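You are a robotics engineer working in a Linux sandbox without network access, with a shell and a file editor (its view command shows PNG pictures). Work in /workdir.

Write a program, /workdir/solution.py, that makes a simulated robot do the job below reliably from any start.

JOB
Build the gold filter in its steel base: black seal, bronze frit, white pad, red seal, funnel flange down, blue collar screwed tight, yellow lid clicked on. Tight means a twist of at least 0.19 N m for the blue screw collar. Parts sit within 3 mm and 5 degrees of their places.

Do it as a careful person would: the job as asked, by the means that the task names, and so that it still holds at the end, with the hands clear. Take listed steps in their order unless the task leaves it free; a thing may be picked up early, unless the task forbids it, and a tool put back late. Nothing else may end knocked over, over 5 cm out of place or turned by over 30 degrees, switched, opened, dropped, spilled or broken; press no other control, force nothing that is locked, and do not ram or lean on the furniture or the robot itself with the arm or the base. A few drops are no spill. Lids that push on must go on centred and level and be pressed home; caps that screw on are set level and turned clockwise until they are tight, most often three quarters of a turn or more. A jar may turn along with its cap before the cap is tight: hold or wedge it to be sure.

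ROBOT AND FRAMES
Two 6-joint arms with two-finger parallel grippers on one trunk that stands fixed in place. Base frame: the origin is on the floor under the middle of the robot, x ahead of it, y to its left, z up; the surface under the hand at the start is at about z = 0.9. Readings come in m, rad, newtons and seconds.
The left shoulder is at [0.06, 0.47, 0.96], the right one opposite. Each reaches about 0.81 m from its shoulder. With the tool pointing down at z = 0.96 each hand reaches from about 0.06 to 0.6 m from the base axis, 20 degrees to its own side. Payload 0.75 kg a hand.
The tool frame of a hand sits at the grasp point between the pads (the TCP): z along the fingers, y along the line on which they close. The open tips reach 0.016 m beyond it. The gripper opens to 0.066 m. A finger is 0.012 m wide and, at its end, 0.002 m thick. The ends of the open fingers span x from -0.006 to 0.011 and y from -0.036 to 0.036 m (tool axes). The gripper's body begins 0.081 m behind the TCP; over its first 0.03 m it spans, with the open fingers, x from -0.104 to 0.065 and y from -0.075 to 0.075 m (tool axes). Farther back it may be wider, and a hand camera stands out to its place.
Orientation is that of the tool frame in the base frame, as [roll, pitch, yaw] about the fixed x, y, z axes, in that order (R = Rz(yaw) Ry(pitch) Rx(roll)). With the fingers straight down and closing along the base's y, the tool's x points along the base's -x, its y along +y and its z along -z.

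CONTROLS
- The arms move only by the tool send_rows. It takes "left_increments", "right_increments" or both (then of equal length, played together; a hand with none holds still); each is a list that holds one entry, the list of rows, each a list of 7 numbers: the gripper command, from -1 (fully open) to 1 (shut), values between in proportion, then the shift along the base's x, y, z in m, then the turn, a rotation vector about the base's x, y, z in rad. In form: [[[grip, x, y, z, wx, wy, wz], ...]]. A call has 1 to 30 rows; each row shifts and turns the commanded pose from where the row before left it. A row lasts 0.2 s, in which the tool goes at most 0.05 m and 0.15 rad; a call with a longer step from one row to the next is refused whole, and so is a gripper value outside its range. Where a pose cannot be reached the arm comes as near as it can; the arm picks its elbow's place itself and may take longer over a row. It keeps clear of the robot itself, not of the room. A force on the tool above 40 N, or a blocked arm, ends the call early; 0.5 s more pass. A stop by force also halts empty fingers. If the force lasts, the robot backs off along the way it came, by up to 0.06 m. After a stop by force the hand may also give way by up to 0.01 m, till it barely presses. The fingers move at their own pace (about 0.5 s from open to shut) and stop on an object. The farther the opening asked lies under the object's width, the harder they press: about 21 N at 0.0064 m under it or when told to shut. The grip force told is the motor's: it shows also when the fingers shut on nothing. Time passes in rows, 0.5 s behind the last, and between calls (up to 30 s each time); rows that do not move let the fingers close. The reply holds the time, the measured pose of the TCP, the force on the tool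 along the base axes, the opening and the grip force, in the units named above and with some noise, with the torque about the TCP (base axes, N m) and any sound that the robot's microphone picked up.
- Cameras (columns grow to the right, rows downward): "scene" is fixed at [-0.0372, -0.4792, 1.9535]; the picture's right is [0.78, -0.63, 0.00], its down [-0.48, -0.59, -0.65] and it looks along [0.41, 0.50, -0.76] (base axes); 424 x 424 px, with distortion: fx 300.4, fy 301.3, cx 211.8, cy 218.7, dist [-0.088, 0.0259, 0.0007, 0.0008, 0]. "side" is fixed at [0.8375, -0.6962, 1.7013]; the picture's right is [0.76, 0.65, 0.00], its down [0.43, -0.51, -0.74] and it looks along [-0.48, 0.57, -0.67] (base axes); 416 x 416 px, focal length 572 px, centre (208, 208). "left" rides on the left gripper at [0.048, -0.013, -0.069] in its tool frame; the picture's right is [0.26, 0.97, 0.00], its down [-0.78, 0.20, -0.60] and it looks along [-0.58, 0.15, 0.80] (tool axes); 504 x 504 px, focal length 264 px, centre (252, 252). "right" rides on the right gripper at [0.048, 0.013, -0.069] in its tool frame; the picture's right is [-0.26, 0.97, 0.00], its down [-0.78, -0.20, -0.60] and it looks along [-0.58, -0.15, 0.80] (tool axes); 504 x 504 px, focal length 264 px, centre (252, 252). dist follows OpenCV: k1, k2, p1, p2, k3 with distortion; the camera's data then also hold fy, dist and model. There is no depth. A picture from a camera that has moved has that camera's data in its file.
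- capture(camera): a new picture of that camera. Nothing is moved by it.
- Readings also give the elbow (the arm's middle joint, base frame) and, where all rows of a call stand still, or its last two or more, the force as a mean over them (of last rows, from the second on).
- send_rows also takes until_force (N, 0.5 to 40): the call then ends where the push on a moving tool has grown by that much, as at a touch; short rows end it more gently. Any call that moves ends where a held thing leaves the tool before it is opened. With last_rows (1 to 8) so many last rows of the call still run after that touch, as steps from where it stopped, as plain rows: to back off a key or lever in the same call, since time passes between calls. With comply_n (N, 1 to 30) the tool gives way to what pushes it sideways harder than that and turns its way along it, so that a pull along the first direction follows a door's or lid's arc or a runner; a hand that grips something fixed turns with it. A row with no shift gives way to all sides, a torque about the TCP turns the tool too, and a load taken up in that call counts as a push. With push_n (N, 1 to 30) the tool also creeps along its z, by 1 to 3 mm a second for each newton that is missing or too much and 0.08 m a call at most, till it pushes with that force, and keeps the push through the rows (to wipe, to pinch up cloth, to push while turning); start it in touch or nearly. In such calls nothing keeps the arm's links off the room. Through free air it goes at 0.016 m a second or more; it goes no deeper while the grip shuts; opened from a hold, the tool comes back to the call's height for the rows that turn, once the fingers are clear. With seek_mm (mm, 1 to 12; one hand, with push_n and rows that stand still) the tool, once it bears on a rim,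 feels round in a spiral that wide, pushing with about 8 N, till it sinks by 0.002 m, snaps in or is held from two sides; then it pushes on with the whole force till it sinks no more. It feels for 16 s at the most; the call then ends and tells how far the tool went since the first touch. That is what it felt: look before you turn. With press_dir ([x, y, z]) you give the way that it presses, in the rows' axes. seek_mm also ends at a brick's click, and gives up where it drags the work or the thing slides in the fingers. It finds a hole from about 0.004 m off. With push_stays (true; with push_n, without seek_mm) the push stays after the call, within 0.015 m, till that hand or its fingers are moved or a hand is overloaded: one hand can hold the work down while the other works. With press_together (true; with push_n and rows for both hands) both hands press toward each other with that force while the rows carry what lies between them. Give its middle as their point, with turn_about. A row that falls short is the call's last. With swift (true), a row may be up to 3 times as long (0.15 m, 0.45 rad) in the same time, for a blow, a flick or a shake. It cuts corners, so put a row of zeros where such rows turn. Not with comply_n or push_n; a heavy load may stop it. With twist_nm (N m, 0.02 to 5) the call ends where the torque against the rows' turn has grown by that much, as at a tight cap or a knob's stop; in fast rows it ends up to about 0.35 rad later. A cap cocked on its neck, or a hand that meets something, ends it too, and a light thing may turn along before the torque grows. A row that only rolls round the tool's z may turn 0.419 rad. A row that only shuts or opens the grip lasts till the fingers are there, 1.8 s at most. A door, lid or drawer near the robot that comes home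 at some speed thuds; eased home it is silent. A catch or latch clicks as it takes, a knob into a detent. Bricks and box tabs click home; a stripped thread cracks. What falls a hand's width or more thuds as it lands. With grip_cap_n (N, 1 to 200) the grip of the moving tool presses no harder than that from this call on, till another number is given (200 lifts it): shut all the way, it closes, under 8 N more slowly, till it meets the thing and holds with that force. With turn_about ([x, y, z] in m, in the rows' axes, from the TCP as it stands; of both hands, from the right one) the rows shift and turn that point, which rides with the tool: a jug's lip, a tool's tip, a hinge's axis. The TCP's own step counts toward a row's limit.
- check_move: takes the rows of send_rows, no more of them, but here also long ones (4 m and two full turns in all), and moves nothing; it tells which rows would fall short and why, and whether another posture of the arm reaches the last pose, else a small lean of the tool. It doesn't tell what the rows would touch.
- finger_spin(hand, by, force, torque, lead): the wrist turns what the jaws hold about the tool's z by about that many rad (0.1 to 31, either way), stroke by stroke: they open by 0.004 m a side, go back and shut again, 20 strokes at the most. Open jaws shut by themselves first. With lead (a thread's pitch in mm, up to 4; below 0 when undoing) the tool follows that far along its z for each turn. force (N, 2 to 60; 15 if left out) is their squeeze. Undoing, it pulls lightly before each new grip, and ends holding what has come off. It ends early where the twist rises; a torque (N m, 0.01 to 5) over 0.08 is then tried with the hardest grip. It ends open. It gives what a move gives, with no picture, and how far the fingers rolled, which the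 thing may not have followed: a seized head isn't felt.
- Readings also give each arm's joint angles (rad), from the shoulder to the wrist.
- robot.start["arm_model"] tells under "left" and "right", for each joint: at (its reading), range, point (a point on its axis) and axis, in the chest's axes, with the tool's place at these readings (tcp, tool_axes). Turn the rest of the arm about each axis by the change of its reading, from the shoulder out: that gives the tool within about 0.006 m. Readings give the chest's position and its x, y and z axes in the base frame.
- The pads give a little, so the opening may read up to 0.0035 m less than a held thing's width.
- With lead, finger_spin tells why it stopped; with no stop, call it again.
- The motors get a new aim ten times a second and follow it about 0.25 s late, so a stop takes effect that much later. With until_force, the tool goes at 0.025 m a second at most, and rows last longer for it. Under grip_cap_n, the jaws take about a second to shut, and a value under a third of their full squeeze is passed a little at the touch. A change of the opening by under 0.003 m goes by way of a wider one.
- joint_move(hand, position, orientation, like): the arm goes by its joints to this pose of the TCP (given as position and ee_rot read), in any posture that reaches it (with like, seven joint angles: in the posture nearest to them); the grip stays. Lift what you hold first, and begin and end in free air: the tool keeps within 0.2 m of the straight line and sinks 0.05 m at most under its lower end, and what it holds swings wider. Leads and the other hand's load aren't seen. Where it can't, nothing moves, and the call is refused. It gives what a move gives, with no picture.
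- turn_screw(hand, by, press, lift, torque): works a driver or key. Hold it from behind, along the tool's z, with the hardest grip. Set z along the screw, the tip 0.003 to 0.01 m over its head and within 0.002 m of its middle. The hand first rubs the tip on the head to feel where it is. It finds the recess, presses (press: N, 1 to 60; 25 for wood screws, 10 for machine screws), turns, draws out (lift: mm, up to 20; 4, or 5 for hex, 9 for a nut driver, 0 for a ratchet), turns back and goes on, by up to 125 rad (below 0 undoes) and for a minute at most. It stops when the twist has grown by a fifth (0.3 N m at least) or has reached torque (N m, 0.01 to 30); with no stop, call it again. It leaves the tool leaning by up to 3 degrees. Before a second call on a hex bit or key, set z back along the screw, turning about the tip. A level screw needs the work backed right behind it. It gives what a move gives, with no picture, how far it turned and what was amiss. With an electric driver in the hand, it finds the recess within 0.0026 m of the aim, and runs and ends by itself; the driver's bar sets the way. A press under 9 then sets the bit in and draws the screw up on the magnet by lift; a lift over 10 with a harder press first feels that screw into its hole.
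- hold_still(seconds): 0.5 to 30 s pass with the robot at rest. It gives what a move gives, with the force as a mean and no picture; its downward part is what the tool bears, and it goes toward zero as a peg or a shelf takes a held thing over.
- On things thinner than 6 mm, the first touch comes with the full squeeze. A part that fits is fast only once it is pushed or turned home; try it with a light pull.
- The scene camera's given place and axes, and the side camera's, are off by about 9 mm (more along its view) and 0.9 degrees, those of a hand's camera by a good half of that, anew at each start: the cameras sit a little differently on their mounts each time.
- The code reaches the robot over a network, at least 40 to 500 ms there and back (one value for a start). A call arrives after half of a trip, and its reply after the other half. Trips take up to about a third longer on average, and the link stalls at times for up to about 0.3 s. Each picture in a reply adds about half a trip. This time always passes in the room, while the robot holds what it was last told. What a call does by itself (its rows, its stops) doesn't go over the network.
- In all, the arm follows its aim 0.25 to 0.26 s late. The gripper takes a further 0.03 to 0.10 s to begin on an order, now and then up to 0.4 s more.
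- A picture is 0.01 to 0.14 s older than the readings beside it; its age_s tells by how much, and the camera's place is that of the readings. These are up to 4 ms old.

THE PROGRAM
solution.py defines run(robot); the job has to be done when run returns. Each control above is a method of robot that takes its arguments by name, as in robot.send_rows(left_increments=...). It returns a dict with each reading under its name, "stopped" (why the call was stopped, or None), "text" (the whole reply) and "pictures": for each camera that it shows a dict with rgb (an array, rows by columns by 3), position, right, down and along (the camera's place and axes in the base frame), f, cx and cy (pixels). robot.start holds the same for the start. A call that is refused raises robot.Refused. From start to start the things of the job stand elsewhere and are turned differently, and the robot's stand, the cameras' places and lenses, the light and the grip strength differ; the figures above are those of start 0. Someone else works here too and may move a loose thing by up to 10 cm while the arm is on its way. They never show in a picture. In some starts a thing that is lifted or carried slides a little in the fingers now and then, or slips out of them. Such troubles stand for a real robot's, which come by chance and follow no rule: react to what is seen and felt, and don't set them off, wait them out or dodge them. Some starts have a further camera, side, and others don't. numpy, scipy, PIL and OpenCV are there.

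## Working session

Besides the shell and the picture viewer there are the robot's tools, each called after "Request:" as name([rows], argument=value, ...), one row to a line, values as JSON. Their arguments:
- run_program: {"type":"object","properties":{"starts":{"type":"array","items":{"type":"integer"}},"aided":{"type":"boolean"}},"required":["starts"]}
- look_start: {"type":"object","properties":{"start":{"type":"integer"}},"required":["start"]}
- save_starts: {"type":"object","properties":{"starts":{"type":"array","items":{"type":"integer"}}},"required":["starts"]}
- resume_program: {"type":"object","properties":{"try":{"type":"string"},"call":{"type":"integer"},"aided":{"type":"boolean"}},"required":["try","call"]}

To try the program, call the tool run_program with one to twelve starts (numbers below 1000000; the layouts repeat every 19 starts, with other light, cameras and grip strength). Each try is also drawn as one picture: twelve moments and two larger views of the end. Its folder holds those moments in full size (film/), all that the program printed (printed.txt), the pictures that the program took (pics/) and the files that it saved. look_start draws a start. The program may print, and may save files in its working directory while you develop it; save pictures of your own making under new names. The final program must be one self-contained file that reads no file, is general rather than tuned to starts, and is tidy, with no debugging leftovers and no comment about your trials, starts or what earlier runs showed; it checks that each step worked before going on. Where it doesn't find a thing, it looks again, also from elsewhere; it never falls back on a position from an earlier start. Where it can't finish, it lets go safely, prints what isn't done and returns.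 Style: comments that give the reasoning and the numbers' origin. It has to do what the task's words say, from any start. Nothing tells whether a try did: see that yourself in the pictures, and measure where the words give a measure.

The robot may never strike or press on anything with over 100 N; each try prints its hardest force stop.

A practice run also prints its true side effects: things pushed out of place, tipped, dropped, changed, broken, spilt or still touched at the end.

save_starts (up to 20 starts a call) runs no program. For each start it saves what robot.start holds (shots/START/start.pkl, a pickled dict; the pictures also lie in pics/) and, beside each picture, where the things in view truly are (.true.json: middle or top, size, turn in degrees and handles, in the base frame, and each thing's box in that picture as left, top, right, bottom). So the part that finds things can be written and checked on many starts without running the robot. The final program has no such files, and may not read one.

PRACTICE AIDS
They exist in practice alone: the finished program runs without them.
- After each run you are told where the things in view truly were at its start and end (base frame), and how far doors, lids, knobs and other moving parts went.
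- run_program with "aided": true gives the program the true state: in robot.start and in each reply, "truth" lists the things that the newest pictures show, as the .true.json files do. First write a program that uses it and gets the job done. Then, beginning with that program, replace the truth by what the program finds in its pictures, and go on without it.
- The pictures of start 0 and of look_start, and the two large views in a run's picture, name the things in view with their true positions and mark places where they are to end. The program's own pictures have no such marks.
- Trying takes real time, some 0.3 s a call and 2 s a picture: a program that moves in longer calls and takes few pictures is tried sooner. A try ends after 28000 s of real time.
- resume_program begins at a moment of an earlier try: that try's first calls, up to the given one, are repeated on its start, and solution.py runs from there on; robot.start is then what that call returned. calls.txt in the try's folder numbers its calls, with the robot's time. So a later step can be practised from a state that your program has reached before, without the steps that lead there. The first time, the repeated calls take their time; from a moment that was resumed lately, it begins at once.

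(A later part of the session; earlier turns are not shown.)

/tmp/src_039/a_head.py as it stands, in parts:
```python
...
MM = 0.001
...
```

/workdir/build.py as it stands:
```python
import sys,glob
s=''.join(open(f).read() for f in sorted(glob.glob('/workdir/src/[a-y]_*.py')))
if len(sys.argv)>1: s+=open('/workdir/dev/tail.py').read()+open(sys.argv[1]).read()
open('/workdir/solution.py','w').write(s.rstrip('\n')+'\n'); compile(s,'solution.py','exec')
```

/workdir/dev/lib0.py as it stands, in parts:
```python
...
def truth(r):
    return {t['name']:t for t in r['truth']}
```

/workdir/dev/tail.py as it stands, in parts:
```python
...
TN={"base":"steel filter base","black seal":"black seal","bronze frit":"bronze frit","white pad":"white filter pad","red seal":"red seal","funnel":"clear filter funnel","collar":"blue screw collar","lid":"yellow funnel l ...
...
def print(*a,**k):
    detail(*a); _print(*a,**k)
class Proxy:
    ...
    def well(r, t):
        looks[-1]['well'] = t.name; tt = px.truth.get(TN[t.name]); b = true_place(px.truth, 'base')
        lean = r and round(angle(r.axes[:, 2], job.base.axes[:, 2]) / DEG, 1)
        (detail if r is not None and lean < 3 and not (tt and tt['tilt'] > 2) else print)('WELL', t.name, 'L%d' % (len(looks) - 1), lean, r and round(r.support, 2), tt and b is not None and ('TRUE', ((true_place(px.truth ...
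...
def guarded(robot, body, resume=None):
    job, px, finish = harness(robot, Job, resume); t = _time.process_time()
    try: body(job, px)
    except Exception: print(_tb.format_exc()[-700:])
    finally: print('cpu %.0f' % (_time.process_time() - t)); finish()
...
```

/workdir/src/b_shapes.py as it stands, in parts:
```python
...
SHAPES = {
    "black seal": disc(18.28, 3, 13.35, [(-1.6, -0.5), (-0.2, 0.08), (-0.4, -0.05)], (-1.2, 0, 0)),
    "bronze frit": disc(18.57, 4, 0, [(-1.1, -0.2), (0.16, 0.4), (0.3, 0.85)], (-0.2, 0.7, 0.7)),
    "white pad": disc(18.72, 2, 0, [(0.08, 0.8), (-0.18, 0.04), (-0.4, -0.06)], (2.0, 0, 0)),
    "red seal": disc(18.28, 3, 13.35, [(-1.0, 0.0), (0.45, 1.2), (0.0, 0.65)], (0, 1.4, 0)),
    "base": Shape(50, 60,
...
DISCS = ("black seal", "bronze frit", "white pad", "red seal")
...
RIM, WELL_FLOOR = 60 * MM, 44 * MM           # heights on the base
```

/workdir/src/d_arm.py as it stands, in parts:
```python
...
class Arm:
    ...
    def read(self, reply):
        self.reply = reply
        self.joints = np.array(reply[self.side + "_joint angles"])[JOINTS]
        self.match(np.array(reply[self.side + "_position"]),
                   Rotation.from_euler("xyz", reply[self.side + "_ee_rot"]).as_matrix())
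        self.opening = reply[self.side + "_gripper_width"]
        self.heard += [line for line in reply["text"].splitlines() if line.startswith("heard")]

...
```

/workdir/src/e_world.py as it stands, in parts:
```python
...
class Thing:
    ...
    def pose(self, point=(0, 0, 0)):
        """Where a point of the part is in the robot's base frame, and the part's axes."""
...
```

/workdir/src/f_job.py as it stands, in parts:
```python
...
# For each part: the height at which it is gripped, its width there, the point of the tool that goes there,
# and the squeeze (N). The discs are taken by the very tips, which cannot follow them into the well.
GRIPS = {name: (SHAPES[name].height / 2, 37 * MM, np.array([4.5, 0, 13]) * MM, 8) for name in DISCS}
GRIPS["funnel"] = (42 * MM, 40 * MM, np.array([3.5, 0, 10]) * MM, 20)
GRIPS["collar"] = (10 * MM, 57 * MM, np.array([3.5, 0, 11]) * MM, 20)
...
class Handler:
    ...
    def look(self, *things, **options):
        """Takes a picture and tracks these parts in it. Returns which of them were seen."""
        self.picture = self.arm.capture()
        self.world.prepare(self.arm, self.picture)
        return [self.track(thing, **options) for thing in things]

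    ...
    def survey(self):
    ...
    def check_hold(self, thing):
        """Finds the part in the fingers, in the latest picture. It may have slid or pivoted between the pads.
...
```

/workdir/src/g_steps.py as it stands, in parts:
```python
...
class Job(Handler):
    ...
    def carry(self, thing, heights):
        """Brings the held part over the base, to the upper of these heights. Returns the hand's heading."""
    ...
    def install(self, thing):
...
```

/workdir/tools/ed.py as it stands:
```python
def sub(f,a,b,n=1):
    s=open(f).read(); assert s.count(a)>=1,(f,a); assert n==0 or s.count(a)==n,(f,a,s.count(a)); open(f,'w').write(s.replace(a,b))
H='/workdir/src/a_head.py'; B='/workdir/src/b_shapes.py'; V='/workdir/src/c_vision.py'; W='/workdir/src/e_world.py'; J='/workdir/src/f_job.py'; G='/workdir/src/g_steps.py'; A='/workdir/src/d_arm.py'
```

Request:
run_program(starts=[81,82,83,84,85,86,87,88], aided=true)

```text
start 81: the program ran to its end; ended at 543 s after 345 calls; force stops 0; side effects: none; picture: runs/041_start81/film.png
truly, at the start (base frame, m): steel filter base middle [0.315, -0.187, 0.93], turned -16.0 degrees; black seal middle [0.364, -0.017, 0.916], turned -92.0 degrees; bronze frit middle [0.436, -0.02, 0.917], turned -92.0 degrees; white filter pad middle [0.367, 0.055, 0.916], turned -92.0 degrees; red seal middle [0.438, 0.052, 0.916], turned -92.0 degrees; clear filter funnel middle [0.339, -0.356, 0.93], turned 140.0 degrees; blue screw collar middle [0.466, -0.164, 0.91], turned -68.0 degrees; yellow funnel lid middle [0.471, -0.274, 0.906], turned -20.0 degrees; hood light switch middle [0.459, 0.2, 1.3], turned to 14.0 degrees (shut -14.0, open 14.0); disc rest middle [0.401, 0.017, 0.907], turned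 -92.0 degrees; memory module middle [0.612, -0.395, 0.905], turned -85.0 degrees; intake tray middle [0.645, -0.4, 0.916], turned -86.0 degrees; memory module middle [0.646, -0.402, 0.905], turned -87.0 degrees
truly, at the end (base frame, m): steel filter base middle [0.316, -0.186, 0.93], turned -16.0 degrees; black seal middle [0.314, -0.197, 0.945], turned -102.0 degrees; bronze frit middle [0.313, -0.197, 0.949], turned -96.0 degrees; white filter pad middle [0.313, -0.196, 0.952], turned -107.0 degrees; red seal middle [0.313, -0.196, 0.955], turned -99.0 degrees; clear filter funnel middle [0.314, -0.196, 0.986], turned 165.0 degrees; blue screw collar middle [0.313, -0.197, 0.96], turned -57.0 degrees; yellow funnel lid middle [0.314, -0.196, 1.014], turned 1.0 degrees; hood light switch middle [0.459, 0.2, 1.3], turned to 14.0 degrees (shut -14.0, open 14.0); memory module middle [0.612, -0.395, 0.905], turned -85.0 degrees
truly, parts that move: hood light switch turns from -14 (shut) to 14 (open) degrees: 14 at the start, 14 to 14 on the way, 14 at the end; left waste cupboard door turns from 0 (shut) to 108 (open) degrees: 0 at the start, 0 to 0 on the way, 0 at the end
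SLID collar call 191 [-1.9  0.3 -0.7] 11
collar: turned by 719 degrees, twist 0.60 N m
cpu 19

start 82: the program ran to its end; ended at 650 s after 435 calls; force stops 0; side effects: none; picture: runs/041_start82/film.png
truly, at the start (base frame, m): steel filter base middle [0.424, 0.023, 0.93], turned -84.0 degrees; black seal middle [0.482, 0.147, 0.916], turned -71.0 degrees; bronze frit middle [0.55, 0.171, 0.917], turned -71.0 degrees; white filter pad middle [0.458, 0.214, 0.916], turned -71.0 degrees; red seal middle [0.526, 0.238, 0.916], turned -71.0 degrees; clear filter funnel middle [0.442, -0.142, 0.93], turned 82.0 degrees; blue screw collar middle [0.54, -0.14, 0.91], turned -132.0 degrees; yellow funnel lid middle [0.393, -0.267, 0.906], turned 52.0 degrees; disc rest middle [0.504, 0.192, 0.907], turned -71.0 degrees; hood light switch middle [0.559, 0.35, 1.3], turned to 14.0 degrees (shut -14.0, open 14.0)
truly, at the end (base frame, m): steel filter base middle [0.424, 0.023, 0.93], turned -85.0 degrees; white filter pad middle [0.413, 0.023, 0.952], turned -97.0 degrees; red seal middle [0.413, 0.022, 0.955], turned -127.0 degrees; clear filter funnel middle [0.413, 0.023, 0.986], turned 90.0 degrees; blue screw collar middle [0.413, 0.023, 0.96], turned -125.0 degrees; yellow funnel lid middle [0.413, 0.023, 1.014], turned 74.0 degrees; hood light switch middle [0.559, 0.35, 1.3], turned to 14.0 degrees (shut -14.0, open 14.0); disc rest middle [0.515, 0.194, 0.907], turned -70.0 degrees
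truly, parts that move: hood light switch turns from -14 (shut) to 14 (open) degrees: 14 at the start, 14 to 14 on the way, 14 at the end; left waste cupboard door turns from 0 (shut) to 108 (open) degrees: 0 at the start, 0 to 0 on the way, 0 at the end; right waste cupboard door turns from 0 (shut) to 108 (open) degrees: 0 at the start, 0 to 0 on the way, 0 at the end
SLID bronze frit call 64 [ 5.2 -0.4  1.1] 13
bronze frit: the left arm does not reach [0.416 0.018 0.965]; trying again
bronze frit: it slipped out of the fingers; trying again
collar: turned by 739 degrees, twist 0.34 N m
cpu 24

start 83: the program ran to its end; ended at 830 s after 538 calls; force stops 0; side effects: none; picture: runs/041_start83/film.png
truly, at the start (base frame, m): steel filter base middle [0.437, -0.065, 0.93], turned 113.0 degrees; black seal middle [0.388, 0.127, 0.916], turned -88.0 degrees; bronze frit middle [0.46, 0.129, 0.917], turned -88.0 degrees; white filter pad middle [0.386, 0.198, 0.916], turned -88.0 degrees; red seal middle [0.458, 0.201, 0.916], turned -88.0 degrees; clear filter funnel middle [0.546, 0.146, 0.93], turned -91.0 degrees; blue screw collar middle [0.517, -0.246, 0.91], turned 58.0 degrees; yellow funnel lid middle [0.528, 0.055, 0.906], turned 75.0 degrees; disc rest middle [0.423, 0.164, 0.907], turned -88.0 degrees; hood light switch middle [0.559, 0.35, 1.3], turned to 14.0 degrees (shut -14.0, open 14.0)
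truly, at the end (base frame, m): steel filter base middle [0.436, -0.067, 0.93], turned 109.0 degrees; black seal middle [0.446, -0.063, 0.945], turned -102.0 degrees; bronze frit middle [0.447, -0.064, 0.949], turned -70.0 degrees; white filter pad middle [0.446, -0.064, 0.952], turned -107.0 degrees; red seal middle [0.447, -0.064, 0.955], turned -113.0 degrees; clear filter funnel middle [0.446, -0.064, 0.986], turned -115.0 degrees; blue screw collar middle [0.446, -0.064, 0.96], turned 60.0 degrees; yellow funnel lid middle [0.446, -0.064, 1.014], turned 62.0 degrees; hood light switch middle [0.559, 0.35, 1.3], turned to 14.0 degrees (shut -14.0, open 14.0); disc rest middle [0.423, 0.164, 0.907], turned -88.0 degrees
truly, parts that move: hood light switch turns from -14 (shut) to 14 (open) degrees: 14 at the start, 14 to 14 on the way, 14 at the end; left waste cupboard door turns from 0 (shut) to 108 (open) degrees: 0 at the start, 0 to 0 on the way, 0 at the end
bronze frit: it slipped out of the fingers; trying again
WELL bronze frit L33 0.2 1.0 ('TRUE', array([-0., -0., 47.]), 180)
collar: turned by 738 degrees, twist 0.46 N m
cpu 27

start 84: the program ran to its end; ended at 667 s after 380 calls; force stops 0; side effects: none; picture: runs/041_start84/film.png
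truly, at the start (base frame, m): steel filter base middle [0.359, -0.029, 0.93], turned 107.0 degrees; black seal middle [0.346, 0.1, 0.916], turned -84.0 degrees; bronze frit middle [0.418, 0.108, 0.917], turned -84.0 degrees; white filter pad middle [0.339, 0.172, 0.916], turned -84.0 degrees; red seal middle [0.41, 0.179, 0.916], turned -84.0 degrees; clear filter funnel middle [0.323, -0.151, 0.93], turned -70.0 degrees; blue screw collar middle [0.497, -0.009, 0.91], turned -102.0 degrees; yellow funnel lid middle [0.36, -0.275, 0.906], turned -141.0 degrees; disc rest middle [0.378, 0.14, 0.907], turned -84.0 degrees; hood light switch middle [0.509, 0.3, 1.3], turned to 14.0 degrees (shut -14.0, open 14.0); waste bottle cap middle [0.715, 0.065, 1.064], turned -90.0 degrees
truly, at the end (base frame, m): steel filter base middle [0.351, -0.035, 0.93], turned 95.0 degrees; white filter pad middle [0.362, -0.034, 0.952], turned -110.0 degrees; red seal middle [0.363, -0.034, 0.955], turned -118.0 degrees; clear filter funnel middle [0.362, -0.034, 0.986], turned -83.0 degrees; blue screw collar middle [0.362, -0.034, 0.96], turned -140.0 degrees; yellow funnel lid middle [0.362, -0.034, 1.014], turned -120.0 degrees; hood light switch middle [0.509, 0.3, 1.3], turned to 14.0 degrees (shut -14.0, open 14.0); disc rest middle [0.378, 0.14, 0.907], turned -84.0 degrees
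truly, parts that move: hood light switch turns from -14 (shut) to 14 (open) degrees: 14 at the start, 14 to 14 on the way, 14 at the end; left waste cupboard door turns from 0 (shut) to 108 (open) degrees: 0 at the start, 0 to 0 on the way, 0 at the end; right waste cupboard door turns from 0 (shut) to 108 (open) degrees: 0 at the start, 0 to 0 on the way, 0 at the end
bronze frit: it slipped out of the fingers; trying again
bronze frit: the hand is up against something; trying again
bronze frit: the hand is up against something; trying again
SLID funnel call 172 [1.9 0.8 2.3] 1
collar: turned by 744 degrees, twist 0.66 N m
cpu 26

start 85: the program ran to its end; ended at 587 s after 408 calls; force stops 0; side effects: none; picture: runs/041_start85/film.png
truly, at the start (base frame, m): steel filter base middle [0.477, 0.005, 0.93], turned 67.0 degrees; black seal middle [0.339, 0.201, 0.916], turned -117.0 degrees; bronze frit middle [0.404, 0.169, 0.917], turned -117.0 degrees; white filter pad middle [0.372, 0.266, 0.916], turned -117.0 degrees; red seal middle [0.436, 0.233, 0.916], turned -117.0 degrees; clear filter funnel middle [0.347, 0.076, 0.93], turned -80.0 degrees; blue screw collar middle [0.505, -0.125, 0.91], turned 103.0 degrees; yellow funnel lid middle [0.373, -0.154, 0.906], turned -64.0 degrees; disc rest middle [0.388, 0.217, 0.907], turned -117.0 degrees; hood light switch middle [0.509, 0.35, 1.3], turned to 14.0 degrees (shut -14.0, open 14.0)
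truly, at the end (base frame, m): steel filter base middle [0.474, 0.002, 0.93], turned 66.0 degrees; white filter pad middle [0.484, -0.002, 0.952], turned -132.0 degrees; red seal middle [0.484, -0.003, 0.955], turned -133.0 degrees; clear filter funnel middle [0.484, -0.002, 0.986], turned -97.0 degrees; blue screw collar middle [0.484, -0.003, 0.96], turned 113.0 degrees; yellow funnel lid middle [0.484, -0.002, 1.014], turned -60.0 degrees; hood light switch middle [0.509, 0.35, 1.3], turned to 14.0 degrees (shut -14.0, open 14.0); disc rest middle [0.388, 0.217, 0.907], turned -117.0 degrees
truly, parts that move: hood light switch turns from -14 (shut) to 14 (open) degrees: 14 at the start, 14 to 14 on the way, 14 at the end
SLID black seal call 40 [1.6 0.1 2.4] 3
SLID funnel call 164 [ 2.4 -0.1  2.3] 1
collar: turned by 728 degrees, twist 0.56 N m
cpu 23

start 86: the program ran to its end; ended at 625 s after 381 calls; force stops 0; side effects: none; picture: runs/041_start86/film.png
truly, at the start (base frame, m): steel filter base middle [0.341, -0.081, 0.93], turned -80.0 degrees; black seal middle [0.365, 0.062, 0.916], turned -97.0 degrees; bronze frit middle [0.436, 0.053, 0.917], turned -97.0 degrees; white filter pad middle [0.374, 0.134, 0.916], turned -97.0 degrees; red seal middle [0.446, 0.124, 0.916], turned -97.0 degrees; clear filter funnel middle [0.281, -0.21, 0.93], turned -19.0 degrees; blue screw collar middle [0.312, -0.305, 0.91], turned 135.0 degrees; yellow funnel lid middle [0.41, -0.193, 0.906], turned -63.0 degrees; disc rest middle [0.405, 0.093, 0.907], turned -97.0 degrees; hood light switch middle [0.459, 0.25, 1.3], turned to 14.0 degrees (shut -14.0, open 14.0); waste bottle cap middle [0.665, 0.015, 1.064], turned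 -90.0 degrees; waste bottle middle [0.665, 0.015, 0.986], turned -90.0 degrees; memory module middle [0.612, -0.345, 0.905], turned -85.0 degrees; wash bottle middle [0.676, 0.124, 1.005], turned -30.0 degrees
truly, at the end (base frame, m): steel filter base middle [0.34, -0.082, 0.93], turned -81.0 degrees; black seal middle [0.33, -0.083, 0.945], turned -119.0 degrees; bronze frit middle [0.329, -0.084, 0.949], turned -115.0 degrees; white filter pad middle [0.329, -0.083, 0.952], turned -117.0 degrees; red seal middle [0.33, -0.083, 0.955], turned -172.0 degrees; clear filter funnel middle [0.33, -0.083, 0.986], turned -15.0 degrees; blue screw collar middle [0.33, -0.083, 0.96], turned 153.0 degrees; yellow funnel lid middle [0.33, -0.083, 1.014], turned -47.0 degrees; hood light switch middle [0.459, 0.25, 1.3], turned to 14.0 degrees (shut -14.0, open 14.0); disc rest middle [0.405, 0.093, 0.907], turned -97.0 degrees; memory module middle [0.612, -0.345, 0.905], turned -85.0 degrees
truly, parts that move: hood light switch turns from -14 (shut) to 14 (open) degrees: 14 at the start, 14 to 14 on the way, 14 at the end
SLID collar call 185 [ 0.  -0.1  6.7] 0
collar: turned by 725 degrees, twist 0.49 N m
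lid: it is not where it was; trying again
cpu 25

start 87: the program ran to its end; ended at 582 s after 426 calls; force stops 0; side effects: none; picture: runs/041_start87/film.png
truly, at the start (base frame, m): steel filter base middle [0.427, -0.023, 0.93], turned -87.0 degrees; black seal middle [0.404, 0.131, 0.916], turned -100.0 degrees; bronze frit middle [0.475, 0.118, 0.917], turned -100.0 degrees; white filter pad middle [0.417, 0.201, 0.916], turned -100.0 degrees; red seal middle [0.488, 0.189, 0.916], turned -100.0 degrees; clear filter funnel middle [0.407, -0.136, 0.93], turned -14.0 degrees; blue screw collar middle [0.517, -0.169, 0.91], turned -89.0 degrees; yellow funnel lid middle [0.417, -0.33, 0.906], turned 110.0 degrees; disc rest middle [0.446, 0.16, 0.907], turned -100.0 degrees
truly, at the end (base frame, m): steel filter base middle [0.43, -0.028, 0.93], turned -92.0 degrees; white filter pad middle [0.42, -0.027, 0.952], turned -120.0 degrees; red seal middle [0.42, -0.027, 0.955], turned -127.0 degrees; clear filter funnel middle [0.419, -0.028, 0.986], turned -11.0 degrees; blue screw collar middle [0.42, -0.028, 0.96], turned -76.0 degrees; yellow funnel lid middle [0.419, -0.028, 1.014], turned 138.0 degrees; disc rest middle [0.446, 0.159, 0.907], turned -100.0 degrees
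truly, parts that move: left waste cupboard door turns from 0 (shut) to 108 (open) degrees: 0 at the start, 0 to 0 on the way, 0 at the end; right waste cupboard door turns from 0 (shut) to 108 (open) degrees: 0 at the start, 0 to 0 on the way, 0 at the end
collar: turned by 723 degrees, twist 0.54 N m
cpu 25

start 88: the program ran to its end; ended at 525 s after 349 calls; force stops 0; side effects: none; picture: runs/041_start88/film.png
truly, at the start (base frame, m): steel filter base middle [0.346, -0.078, 0.93], turned -89.0 degrees; black seal middle [0.286, 0.115, 0.916], turned -121.0 degrees; bronze frit middle [0.347, 0.077, 0.917], turned -121.0 degrees; white filter pad middle [0.324, 0.176, 0.916], turned -121.0 degrees; red seal middle [0.385, 0.138, 0.916], turned -121.0 degrees; clear filter funnel middle [0.467, 0.078, 0.93], turned 81.0 degrees; blue screw collar middle [0.423, -0.202, 0.91], turned 124.0 degrees; yellow funnel lid middle [0.478, -0.109, 0.906], turned -3.0 degrees; disc rest middle [0.335, 0.126, 0.907], turned -121.0 degrees; waste bottle cap middle [0.665, 0.065, 1.064], turned -90.0 degrees; waste bottle middle [0.665, 0.065, 0.986], turned -90.0 degrees; memory module middle [0.612, -0.295, 0.905], turned -85.0 degrees
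truly, at the end (base frame, m): steel filter base middle [0.344, -0.079, 0.93], turned -92.0 degrees; black seal middle [0.333, -0.079, 0.945], turned -102.0 degrees; bronze frit middle [0.333, -0.079, 0.949], turned -132.0 degrees; white filter pad middle [0.333, -0.078, 0.952], turned -141.0 degrees; red seal middle [0.334, -0.079, 0.955], turned -142.0 degrees; clear filter funnel middle [0.333, -0.079, 0.986], turned 58.0 degrees; blue screw collar middle [0.333, -0.079, 0.96], turned 139.0 degrees; yellow funnel lid middle [0.333, -0.079, 1.014], turned 10.0 degrees; disc rest middle [0.336, 0.126, 0.907], turned -121.0 degrees; memory module middle [0.612, -0.295, 0.905], turned -85.0 degrees
truly, parts that move: left waste cupboard door turns from 0 (shut) to 108 (open) degrees: 0 at the start, 0 to 0 on the way, 0 at the end
collar: turned by 717 degrees, twist 0.53 N m
cpu 22
```

```bash
cd /workdir; for r in 041_start83 041_start84 039_start68 039_start67; do echo == $r; grep -m1 -B7 -A3 "slipped out" runs/$r/detail.txt | cut -c1-200; done; echo == 82; awk '/MARK .bronze frit/,/MARK .recover bronze frit\+/' runs/041_start82/detail.txt | cut -c1-200 | tail -32; grep -c "slipped out" runs/03[0-1679]*/detail.txt runs/04*/detail.txt | grep -v ":0"
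```

```text
== 041_start83
  [58] L17 l bronze frit view 1.00 sup 1.00 surp 0.8 [-0.2 -0.2  0.1] [-0. -0.]  TRUE [0.46, 0.129, 0.917] yaw -88.0 tilt 0
   [59] send_rows l 1 {'grip_cap_n': 8} p [0.4581, 0.1295, 0.9306] F [1.3, -1.1, 0.5] Mz 0.02 w 0.0359
   [60] send_rows l 5  p [0.4586, 0.1298, 0.9525] F [0.3, -0.5, -2.9] Mz -0.02 w 0.0359
  [61] L18 l bronze frit view 1.00 sup 1.00 surp 0.2 [-0.1  0.1  0.1] [0.2 0.1] over [ 16.3 192.1  36.6] 0.1 TRUE [ 14. 190.  37.] tilt 0
  [61] L18 l bronze frit view 1.00 sup 1.00 surp 0.1 [-0.2  0.1  0.2] [0.2 0.1] over [ 16.3 192.1  36.6] 0.1 TRUE [ 14. 190.  37.] tilt 0
MARK 'carry bronze frit' call 61 t 94.8 {}
   [62] send_rows l 11  p [0.4374, 0.0258, 1.0111] F [5.0, -4.2, 0.6] Mz -0.05 w 0.0117 stopped in row 10 (left hand): the held thing left the tool; the commanded pose is now the measured one
bronze frit: it slipped out of the fingers; trying again
MARK 'recover bronze frit' call 62 t 97.9 {}
   [63] send_rows l 1  p [0.4391, 0.0295, 1.0095] F [0.6, 0.5, 0.4] Mz 0.0 w 0.0659
   [64] send_rows l 10  p [0.3234, 0.0363, 1.1232] F [-0.7, 1.8, -0.2] Mz -0.04 w 0.0659
== 041_start84
  [52] L17 l bronze frit view 1.00 sup 0.98 surp 0.7 [0.1 0.  0.1] [-0.1 -0.2]  TRUE [0.418, 0.108, 0.917] yaw -84.0 tilt 0
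   [53] send_rows l 1 {'grip_cap_n': 8} p [0.4183, 0.1043, 0.9302] F [3.2, -3.0, -0.4] Mz 0.0 w 0.0361
   [54] send_rows l 5  p [0.4186, 0.1036, 0.9525] F [0.3, -0.2, -3.0] Mz -0.01 w 0.0361
  [55] L18 l bronze frit view 1.00 sup 0.97 surp 0.4 [0.1 0.1 0.4] [0.3 0.2] over [ 49.  134.3  37.4] 0.1 TRUE [ 49. 134.  38.] tilt 0
  [55] L18 l bronze frit view 1.00 sup 0.97 surp 0.1 [0.  0.1 0.4] [0.3 0.2] over [ 49.  134.3  37.4] 0.1 TRUE [ 49. 134.  38.] tilt 0
MARK 'carry bronze frit' call 55 t 96.0 {}
   [56] send_rows l 10  p [0.3832, 0.0212, 1.0111] F [5.9, -7.3, 1.7] Mz -0.03 w 0.0176 stopped in row 10 (left hand): the held thing left the tool; the commanded pose is now the measured one
bronze frit: it slipped out of the fingers; trying again
MARK 'recover bronze frit' call 56 t 99.4 {}
   [57] send_rows l 1  p [0.3837, 0.0224, 1.0109] F [5.4, -6.8, 1.1] Mz -0.02 w 0.0659
   [58] send_rows l 10  p [0.3185, 0.0282, 1.1209] F [-1.1, 3.5, -0.7] Mz -0.05 w 0.0659
== 039_start68
  [83] L23 l bronze frit view 1.00 sup 1.00 surp 1.0 [-0.4  0.  -0.2] [0. 0.]  TRUE [0.475, 0.118, 0.917] yaw -100.0 tilt 0
   [84] send_rows l 1 {'grip_cap_n': 8} p [0.4745, 0.115, 0.9344] F [-2.2, 1.6, -0.1] Mz 0.02 w 0.036
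   [85] send_rows l 5  p [0.4743, 0.114, 0.957] F [1.0, -1.3, -2.2] Mz -0.02 w 0.036
  [86] L24 l bronze frit view 1.00 sup 0.95 surp 0.8 [ 0.3 -0.4  0.7] [ 0.1 -0.1] over [ 58.5 142.   37.5] 0.4 TRUE [ 59. 140.  39.] tilt 0
  [86] L24 l bronze frit view 1.00 sup 0.95 surp 0.3 [ 0.3 -0.4  0.7] [ 0.1 -0.1] over [ 58.5 142.   37.5] 0.4 TRUE [ 59. 140.  39.] tilt 0
MARK 'carry bronze frit' call 86 t 133.3 {}
   [87] send_rows l 11  p [0.4305, -0.0042, 1.0154] F [6.2, -7.4, 1.0] Mz 0.0 w 0.0217 stopped in row 11 (left hand): the held thing left the tool; the commanded pose is now the measured one
bronze frit: it slipped out of the fingers; trying again
MARK 'recover bronze frit' call 87 t 136.4 {}
   [88] send_rows l 1  p [0.4289, -0.0041, 1.017] F [4.1, -5.6, 1.6] Mz 0.0 w 0.0657
   [89] send_rows l 10  p [0.3233, 0.0166, 1.1193] F [-1.2, 4.2, -1.2] Mz -0.07 w 0.0657
== 039_start67
  [108] L36 l red seal    view 1.00 sup 0.98 surp 0.4 [ 0.1 -0.1  0. ] [ 0. -0.]  TRUE [0.447, 0.123, 0.916] yaw -97.0 tilt 0
   [109] send_rows l 1 {'grip_cap_n': 8} p [0.4474, 0.1178, 0.9339] F [2.8, -3.3, -0.7] Mz 0.04 w 0.0355
   [110] send_rows l 5  p [0.4471, 0.118, 0.9561] F [1.2, -1.3, -2.9] Mz -0.02 w 0.0355
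  [111] L37 l red seal    view 1.00 sup 0.93 surp 1.2 [1.  0.2 0.6] [ 0.2 -0.4] over [115.4 207.   36.9] 0.2 TRUE [118. 205.  38.] tilt 0
  [111] L37 l red seal    view 1.00 sup 0.93 surp 0.4 [1.1 0.2 0.6] [ 0.2 -0.4] over [115.4 207.   36.9] 0.2 TRUE [118. 205.  38.] tilt 0
MARK 'carry red seal' call 111 t 179.2 {}
   [112] send_rows l 17  p [0.3445, -0.0613, 1.0081] F [4.5, -8.0, 1.6] Mz -0.01 w 0.0252 stopped in row 17 (left hand): the held thing left the tool; the commanded pose is now the measured one
red seal: it slipped out of the fingers; trying again
MARK 'recover red seal' call 112 t 183.9 {}
   [113] send_rows l 1  p [0.3452, -0.0606, 1.0087] F [3.2, -6.3, 1.7] Mz 0.0 w 0.0658
   [114] send_rows l 17  p [0.2444, 0.381, 1.1678] F [0.3, -0.9, -2.3] Mz -0.05 w 0.0658
== 82
   [48] send_rows l 5  p [0.5497, 0.1735, 0.9277] F [3.9, -2.0, 0.9] Mz 0.01 w 0.0661
   [49] send_rows l 5  p [0.5513, 0.1736, 0.928] F [0.7, 0.0, 1.0] Mz -0.03 w 0.0661
   [50] send_rows l 5  p [0.5521, 0.1732, 0.9277] F [-5.1, 3.5, -1.3] Mz -0.02 w 0.0661
  [51] L17 l bronze frit view 1.00 sup 0.98 surp 0.6 [ 0.1 -0.1  0.2] [-0.  -0.1]  TRUE [0.55, 0.171, 0.917] yaw -71.0 tilt 0
   [52] send_rows l 1 {'grip_cap_n': 8} p [0.553, 0.1726, 0.9277] F [-1.3, 1.3, 1.3] Mz 0.01 w 0.036
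   [53] send_rows l 5  p [0.5536, 0.1728, 0.9471] F [-0.4, -0.5, -3.8] Mz 0.02 w 0.036
  [54] L18 l bronze frit view 1.00 sup 0.97 surp 0.4 [-0.3  0.2 -0. ] [-0.1  0.6] over [139.  148.8  34.3] 0.5 TRUE [137. 149.  35.] tilt 1
  [54] L18 l bronze frit view 1.00 sup 0.97 surp 0.1 [-0.3  0.2 -0. ] [-0.1  0.7] over [139.  148.8  34.3] 0.5 TRUE [137. 149.  35.] tilt 1
MARK 'carry bronze frit' call 54 t 76.5 {}
   [55] send_rows l 12  p [0.4035, 0.0393, 1.0191] F [-3.0, 5.0, -2.7] Mz 0.02 w 0.036
  [56] L19 l base        view 0.80 sup 0.85 surp 0.5 [ 0.6  1.1 -0.6] [0.1 0.2]  TRUE [0.424, 0.023, 0.93] yaw -84.0 tilt 0
  [56] L19 l bronze frit view 1.00 sup 0.97 surp 1.4 [-0.1  0.2 -0.3] [0.2 0.1] over [-14.   14.2 106.9] 0.5 TRUE [-14.  14. 106.] tilt 0
  [56] L19 l bronze frit view 1.00 sup 0.97 surp 0.1 [-0.1  0.1 -0.4] [0.3 0.1] over [-14.   14.2 106.9] 0.5 TRUE [-14.  14. 106.] tilt 0
   [57] send_rows l 5  p [0.4169, 0.0264, 0.9991] F [-3.7, 3.3, -1.2] Mz -0.01 w 0.036
   [58] send_rows l 5  p [0.4194, 0.0231, 0.9937] F [-5.7, 6.3, -2.9] Mz -0.01 w 0.036
   [59] send_rows l 5  p [0.4186, 0.025, 0.9929] F [-3.7, 3.5, -0.3] Mz -0.02 w 0.036
  [60] L20 l base        view 0.75 sup 0.89 surp 0.3 [-0.2 -0.1  0.2] [0. 0.]  TRUE [0.424, 0.023, 0.93] yaw -84.0 tilt 0
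  [60] L20 l bronze frit view 1.00 sup 0.94 surp 0.6 [-0.   0.1 -0.1] [0. 0.] over [ 0.7 -0.2 80.2] 0.6 TRUE [ 1.  0. 80.] tilt 1
  [60] L20 l bronze frit view 1.00 sup 0.94 surp 0.1 [-0.   0.  -0.2] [0.1 0. ] over [ 0.7 -0.2 80.2] 0.6 TRUE [ 1.  0. 80.] tilt 1
MARK 'above bronze frit' call 60 t 85.3 {'heading': np.float64(-0.9039601847070489)}
   [61] send_rows l 3  p [0.4187, 0.0244, 0.975] F [6.0, -7.1, 4.1] Mz -0.02 w 0.036
   [62] send_rows l 5  p [0.417, 0.0253, 0.9763] F [-0.6, 1.5, -2.5] Mz -0.01 w 0.036
   [63] send_rows l 5  p [0.4179, 0.0246, 0.9785] F [-0.4, 1.2, -1.9] Mz 0.0 w 0.036
  [64] L21 l base        view 0.68 sup 0.69 surp 0.3 [ 0.   0.1 -0.1] [0.  0.1]  TRUE [0.424, 0.023, 0.93] yaw -84.0 tilt 0
  [64] L21 l bronze frit view 1.00 sup 0.41 surp 2.9 [-0.3  0.4 -0.4] [-0.2 -0.6] over [ 0.4 -0.7 66. ] 0.3 TRUE [-0.  0. 62.] tilt 3
  [64] L21 l bronze frit view 0.88 sup 0.75 surp 2.4 [-3.1  3.4 -2.6] [-9.3 -8.3] over [ 0.4 -0.7 66. ] 0.3 TRUE [-0.  0. 62.] tilt 3
SLID bronze frit call 64 [ 5.2 -0.4  1.1] 13
bronze frit: the left arm does not reach [0.416 0.018 0.965]; trying again
MARK 'recover bronze frit' call 64 t 90.1 {}
   [65] send_rows l 14  p [0.5342, 0.1894, 0.9985] F [8.7, -5.3, 1.0] Mz 0.0 w 0.0212 stopped in row 14 (left hand): the held thing left the tool; the commanded pose is now the measured one
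bronze frit: it slipped out of the fingers; trying again
MARK 'recover bronze frit+' call 65 t 93.7 {}
runs/031_start29/detail.txt:1
runs/036_start47/detail.txt:1
runs/039_start67/detail.txt:1
runs/039_start68/detail.txt:1
runs/041_start82/detail.txt:1
runs/041_start83/detail.txt:1
runs/041_start84/detail.txt:1
```

```bash
cd /workdir; for d in runs/03[01679]_* runs/04[01]_*; do [ -f $d/detail.txt ] || continue; awk -v d=${d#runs/} '/^MARK/{m=$2" "$3" "$4} /^SLID/{print d, m, "|", $0} /slipped out/{print d, m, "| OUT"}' $d/detail.txt; done | sed "s/call [0-9]* //; s/'//g" | cut -c1-110
```

```text
031_start12 carry black seal | SLID black seal [0.2 0.2 2.7] 5
031_start12 above collar call | SLID collar [-2.  -0.1 -1.6] 11
031_start12 above collar call | SLID collar [ 0.9  0.1 -4.3] 7
031_start29 recover bronze frit | OUT
031_start30 carry bronze frit | SLID bronze frit [ 1.1 -0.   2.4] 0
031_start31 carry bronze frit | SLID bronze frit [1.  0.  2.3] 0
031_start31 above collar call | SLID collar [ 0.8  0.4 -2.5] 4
031_start31 above collar call | SLID collar [ 1.6 -0.1 -3.3] 7
031_start33 carry funnel call | SLID funnel [ 0.4 -0.1  2.9] 1
031_start33 above collar call | SLID collar [ 0.8  0.4 -2.4] 4
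036_start47 carry black seal | SLID black seal [ 0.4 -0.2 -3.4] 4
036_start47 bronze frit call | OUT
036_start47 carry white pad | SLID white pad [-2.1  0.4  1.7] 2
036_start47 carry red seal | SLID red seal [ 0.4 -0.3 -3.3] 4
036_start51 carry white pad | SLID white pad [ 2.   0.4 -1.8] 2
036_start51 carry white pad | SLID white pad [ 2.   0.4 -1.6] 3
037_start54 carry black seal | SLID black seal [0.2 0.1 2.6] 5
037_start54 carry black seal | SLID black seal [-0.1 -0.1 -2.9] 5
037_start54 above white pad | SLID white pad [-2.4  0.5  2.1] 3
037_start55 above collar call | SLID collar [-1.2 -0.1  0.1] 8
037_start57 carry bronze frit | SLID bronze frit [ 2.4 -0.   2.8] 5
037_start57 carry collar call | SLID collar [ 1.1  0.  10.1] 1
037_start57 above lid call | SLID lid [ 0.7 -0.  -0.6] 8
037_start59 above collar call | SLID collar [-1.5  0.3 -0.7] 9
037_start60 above funnel call | SLID funnel [0.9 0.1 3.3] 1
037_start60 above funnel call | SLID funnel [ 2.8  0.3 -2.3] 0
037_start60 above collar call | SLID collar [-1.5  0.1 -0.1] 8
037_start61 carry white pad | SLID white pad [ 3.6 -0.9 -4.3] 2
037_start61 above white pad | SLID white pad [-3.9  0.6  5.1] 2
039_start67 carry red seal | OUT
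039_start67 above funnel call | SLID funnel [ 2.5 -0.2 -6.1] 1
039_start68 carry bronze frit | OUT
039_start68 carry lid call | SLID lid [2.1 0.1 4.2] 2
039_start70 carry lid+ call | SLID lid [ 5.  -0.1  2.5] 4
039_start70 above lid call | SLID lid [-0.2 -0.  -1.3] 7
039_start71 above funnel call | SLID funnel [ 5.8  0.4 -3.6] 8
039_start71 above funnel call | SLID funnel [ 3.7 -0.4 -3.1] 6
039_start71 above funnel call | SLID funnel [ 3.   0.3 -1.2] 8
039_start72 carry white pad | SLID white pad [ 2.1 -0.   3.7] 3
039_start73 above lid call | SLID lid [ 0.6 -0.  -0.6] 7
040_start71 above collar call | SLID collar [ 1.1 -0.1 -0.2] 7
040_start76 above collar call | SLID collar [-1.3 -0.1 -0.2] 9
040_start76 above lid call | SLID lid [ 1.2 -0.1 -0.2] 11
040_start77 above funnel call | SLID funnel [ 1.5  0.1 -6.6] 0
040_start78 above collar call | SLID collar [-1.   0.2 -0.5] 9
040_start80 carry funnel call | SLID funnel [2.  0.1 3.8] 0
041_start81 above collar call | SLID collar [-1.9  0.3 -0.7] 11
041_start82 above bronze frit | SLID bronze frit [ 5.2 -0.4  1.1] 13
041_start82 recover bronze frit | OUT
041_start83 carry bronze frit | OUT
041_start84 carry bronze frit | OUT
041_start84 carry funnel call | SLID funnel [1.9 0.8 2.3] 1
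041_start85 above black seal | SLID black seal [1.6 0.1 2.4] 3
041_start85 carry funnel call | SLID funnel [ 2.4 -0.1  2.3] 1
041_start86 carry collar call | SLID collar [ 0.  -0.1  6.7] 0
```

```bash
cd /workdir; cat > dev/s1.py <<'E'
def run(robot):
    def body(job, px):
        t = job.things['bronze frit']; arm = job.arm; arm.read(robot.start)
        fol = arm.follow
        def follow(path, **o):
            for k in range(0, len(path), 2):
                fol(path[k:k + 2], **o); job.look(); job.check_hold(t); tt = px.truth.get(TN[t.name])
                print(k, px.clock, (t.place * 1000).round(1), arm.opening, arm.reply['left_grasp_force'], arm.pose()[0].round(3), tt and (tt['centre'], tt['tilt']))
        arm.follow = follow
        job.carry(t, (RIM, RIM + 0.024))
    guarded(robot, body, ('041_start83', 'carry bronze frit'))
E
python build.py dev/s1.py; python - <<'E'
import pickle,numpy as np
np.set_printoptions(precision=4,suppress=True,linewidth=200)
L=pickle.load(open('/workdir/runs/041_start83/log.pkl','rb'))
for n,name,k,r in L['calls']:
    if n in (59,60,62): print(n,r['clock'],r['left_grasp_force'],r['left_gripper_width']); print(np.array(k['left_increments'][0]))
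E
```

```text
59 93.1 7.9 0.0359
[[1. 0. 0. 0. 0. 0. 0.]]
60 94.8 7.8 0.0359
[[ 1.      0.0009 -0.0008  0.002  -0.0019 -0.0023  0.    ]
 [ 1.     -0.0001  0.0001  0.0063  0.     -0.      0.0001]
 [ 1.     -0.0001  0.0001  0.0063  0.     -0.      0.0001]
 [ 1.     -0.0001  0.0001  0.0063  0.     -0.      0.0001]
 [ 1.     -0.0001  0.0001  0.0063  0.     -0.      0.0001]]
62 97.9 0.3 0.0117
[[ 1.      0.      0.      0.      0.      0.      0.    ]
 [ 1.     -0.0002  0.0003  0.02    0.0001 -0.0001  0.0003]
 [ 1.     -0.0002  0.0003  0.02    0.0001 -0.0001  0.0003]
 [ 1.     -0.0003  0.0003  0.0221  0.0001 -0.0001  0.0004]
 [ 1.     -0.0063 -0.0287 -0.0109  0.0146  0.0157 -0.0419]
 [ 1.     -0.0065 -0.027   0.0007 -0.0007 -0.0002 -0.0406]
 [ 1.     -0.0069 -0.0273  0.0006 -0.0027  0.0021 -0.0403]
 [ 1.     -0.0065 -0.0269  0.0006  0.0007 -0.0016 -0.0441]
 [ 1.     -0.0065 -0.0269  0.0006 -0.0007 -0.     -0.0406]
 [ 1.     -0.0065 -0.0268  0.0006 -0.0007 -0.     -0.0406]
 [ 1.      0.      0.      0.      0.      0.      0.    ]]
```

Request:
resume_program(try="041_start83", call=61, aided=true)

```text
start 83: the program crashed; ended at 106 s after 12 calls; force stops 0; side effects: none; picture: runs/042_start83/film.png
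truly, at the start (base frame, m): steel filter base middle [0.437, -0.065, 0.93], turned 113.0 degrees; black seal middle [0.388, 0.127, 0.916], turned -88.0 degrees; bronze frit middle [0.46, 0.129, 0.917], turned -88.0 degrees; white filter pad middle [0.386, 0.198, 0.916], turned -88.0 degrees; red seal middle [0.458, 0.201, 0.916], turned -88.0 degrees; clear filter funnel middle [0.546, 0.146, 0.93], turned -91.0 degrees; blue screw collar middle [0.517, -0.246, 0.91], turned 58.0 degrees; yellow funnel lid middle [0.528, 0.055, 0.906], turned 75.0 degrees; disc rest middle [0.423, 0.164, 0.907], turned -88.0 degrees; hood light switch middle [0.559, 0.35, 1.3], turned to 14.0 degrees (shut -14.0, open 14.0)
truly, at the end (base frame, m): steel filter base middle [0.437, -0.065, 0.93], turned 113.0 degrees; black seal middle [0.446, -0.06, 0.945], turned -98.0 degrees; bronze frit middle [0.38, 0.007, 0.902], turned -167.0 degrees; white filter pad middle [0.386, 0.198, 0.916], turned -88.0 degrees; red seal middle [0.458, 0.201, 0.916], turned -88.0 degrees; clear filter funnel middle [0.546, 0.146, 0.93], turned -91.0 degrees; blue screw collar middle [0.517, -0.246, 0.91], turned 58.0 degrees; yellow funnel lid middle [0.528, 0.055, 0.906], turned 75.0 degrees; disc rest middle [0.423, 0.164, 0.907], turned -88.0 degrees; short stir bar middle [0.774, -0.035, 0.908], turned -82.0 degrees; memory module middle [0.712, -0.245, 0.905], turned -85.0 degrees; waste bottle middle [0.765, 0.115, 0.986], turned -90.0 degrees; waste bottle cap middle [0.765, 0.115, 1.064], turned -90.0 degrees; glass dish middle [0.785, -0.035, 0.907], turned -90.0 degrees; long stir bar middle [0.796, -0.035, 0.908], turned -102.0 degrees; intake tray middle [0.745, -0.25, 0.916],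 turned -86.0 degrees
truly, parts that move: hood light switch turns from -14 (shut) to 14 (open) degrees: 14 at the start, 14 to 14 on the way, 14 at the end; left waste cupboard door turns from 0 (shut) to 108 (open) degrees: 0 at the start, 0 to 0 on the way, 0 at the end
SLID bronze frit call 63 [ 3.7 -0.   5.1] 10
0 96.5 [ 9.8 -0.1 20. ] 0.0367 0.0 [0.46  0.132 0.995] ([0.46, 0.13, 0.974], 24)
SLID bronze frit call 65 [1.  0.1 0.6] 18
2 98.4 [10.8  0.  20.7] 0.0359 7.2 [0.455 0.103 1.018] ([0.454, 0.1, 0.997], 27)
4 100.1 [10.8  0.  20.7] 0.0359 7.5 [0.443 0.048 1.021] ([0.442, 0.046, 1.0], 27)
6 101.9 [10.9 -0.  20.6] 0.0359 7.5 [ 0.431 -0.005  1.019] ([0.429, -0.007, 0.998], 28)
8 103.7 [10.8 -0.  20.7] 0.0359 7.8 [ 0.422 -0.032  1.019] ([0.42, -0.034, 0.999], 28)
, axes, point, pace=0.01)
    ~~~~~~~^^^^^^^^^^^^^^^^^^^^^^^^^^^^^^^
  File "solution.py", line 721, in go
    return self.follow(self.line(place, axes, point, pace), **options)
           ~~~~~~~~~~~^^^^^^^^^^^^^^^^^^^^^^^^^^^^^^^^^^^^^^^^^^^^^^^^
  File "solution.py", line 1883, in follow
    fol(path[k:k + 2], **o); job.look(); job.check_hold(t); tt = px.truth.get(TN[t.name])
    ~~~^^^^^^^^^^^^^^^^^^^^
  File "solution.py", line 701, in follow
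    if not self.send(self.rows(commands), **options):
           ~~~~~~~~~^^^^^^^^^^^^^^^^^^^^^^^^^^^^^^^^
  File "solution.py", line 670, in send
    raise Setback("it slipped out of the fingers")
<run_path>.Setback: it slipped out of the fingers

cpu 1
Traceback (most recent call last):
  File "solution.py", line 1887, in run
    guarded(robot, body, ('041_start83', 'carry bronze frit'))
    ~~~~~~~^^^^^^^^^^^^^^^^^^^^^^^^^^^^^^^^^^^^^^^^^^^^^^^^^^^
  File "solution.py", line 1872, in guarded
    finally: print('cpu %.0f' % (_time.process_time() - t)); finish()
                                                             ~~~~~~^^
  File "solution.py", line 1865, in finish
    _pk.dump(marks, open('marks.pkl', 'wb')); _pk.dump(dict(looks=looks, calls=px.log, start=start0), open('log.pkl', 'wb'))
    ~~~~~~~~^^^^^^^^^^^^^^^^^^^^^^^^^^^^^^^^
AttributeError: Can't get local object 'run.<locals>.body.<locals>.follow'
```

```bash
cd /workdir; python - <<'E'
exec(open('/workdir/tools/ed.py').read())
sub(J,'''# and the squeeze (N). The discs are taken by the very tips, which cannot follow them into the well.
GRIPS = {name: (SHAPES[name].height / 2, 37 * MM, np.array([4.5, 0, 13]) * MM, 8) for name in DISCS}
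''','''# and the squeeze (N). The tips cannot follow a disc into the well, so the deeper the grip, the farther it falls;
# 6.5 mm from the tips leaves it room to slide.
GRIPS = {name: (SHAPES[name].height / 2, 37 * MM, np.array([3.5, 0, 9.5]) * MM, 8) for name in DISCS}
''')
E
cat > dev/discs.py <<'E'
def run(robot):
    def body(job, px):
        job.survey()
        for n in DISCS: job.install(job.things[n])
    guarded(robot, body)
E
python build.py dev/discs.py
```

```text
(no output)
```

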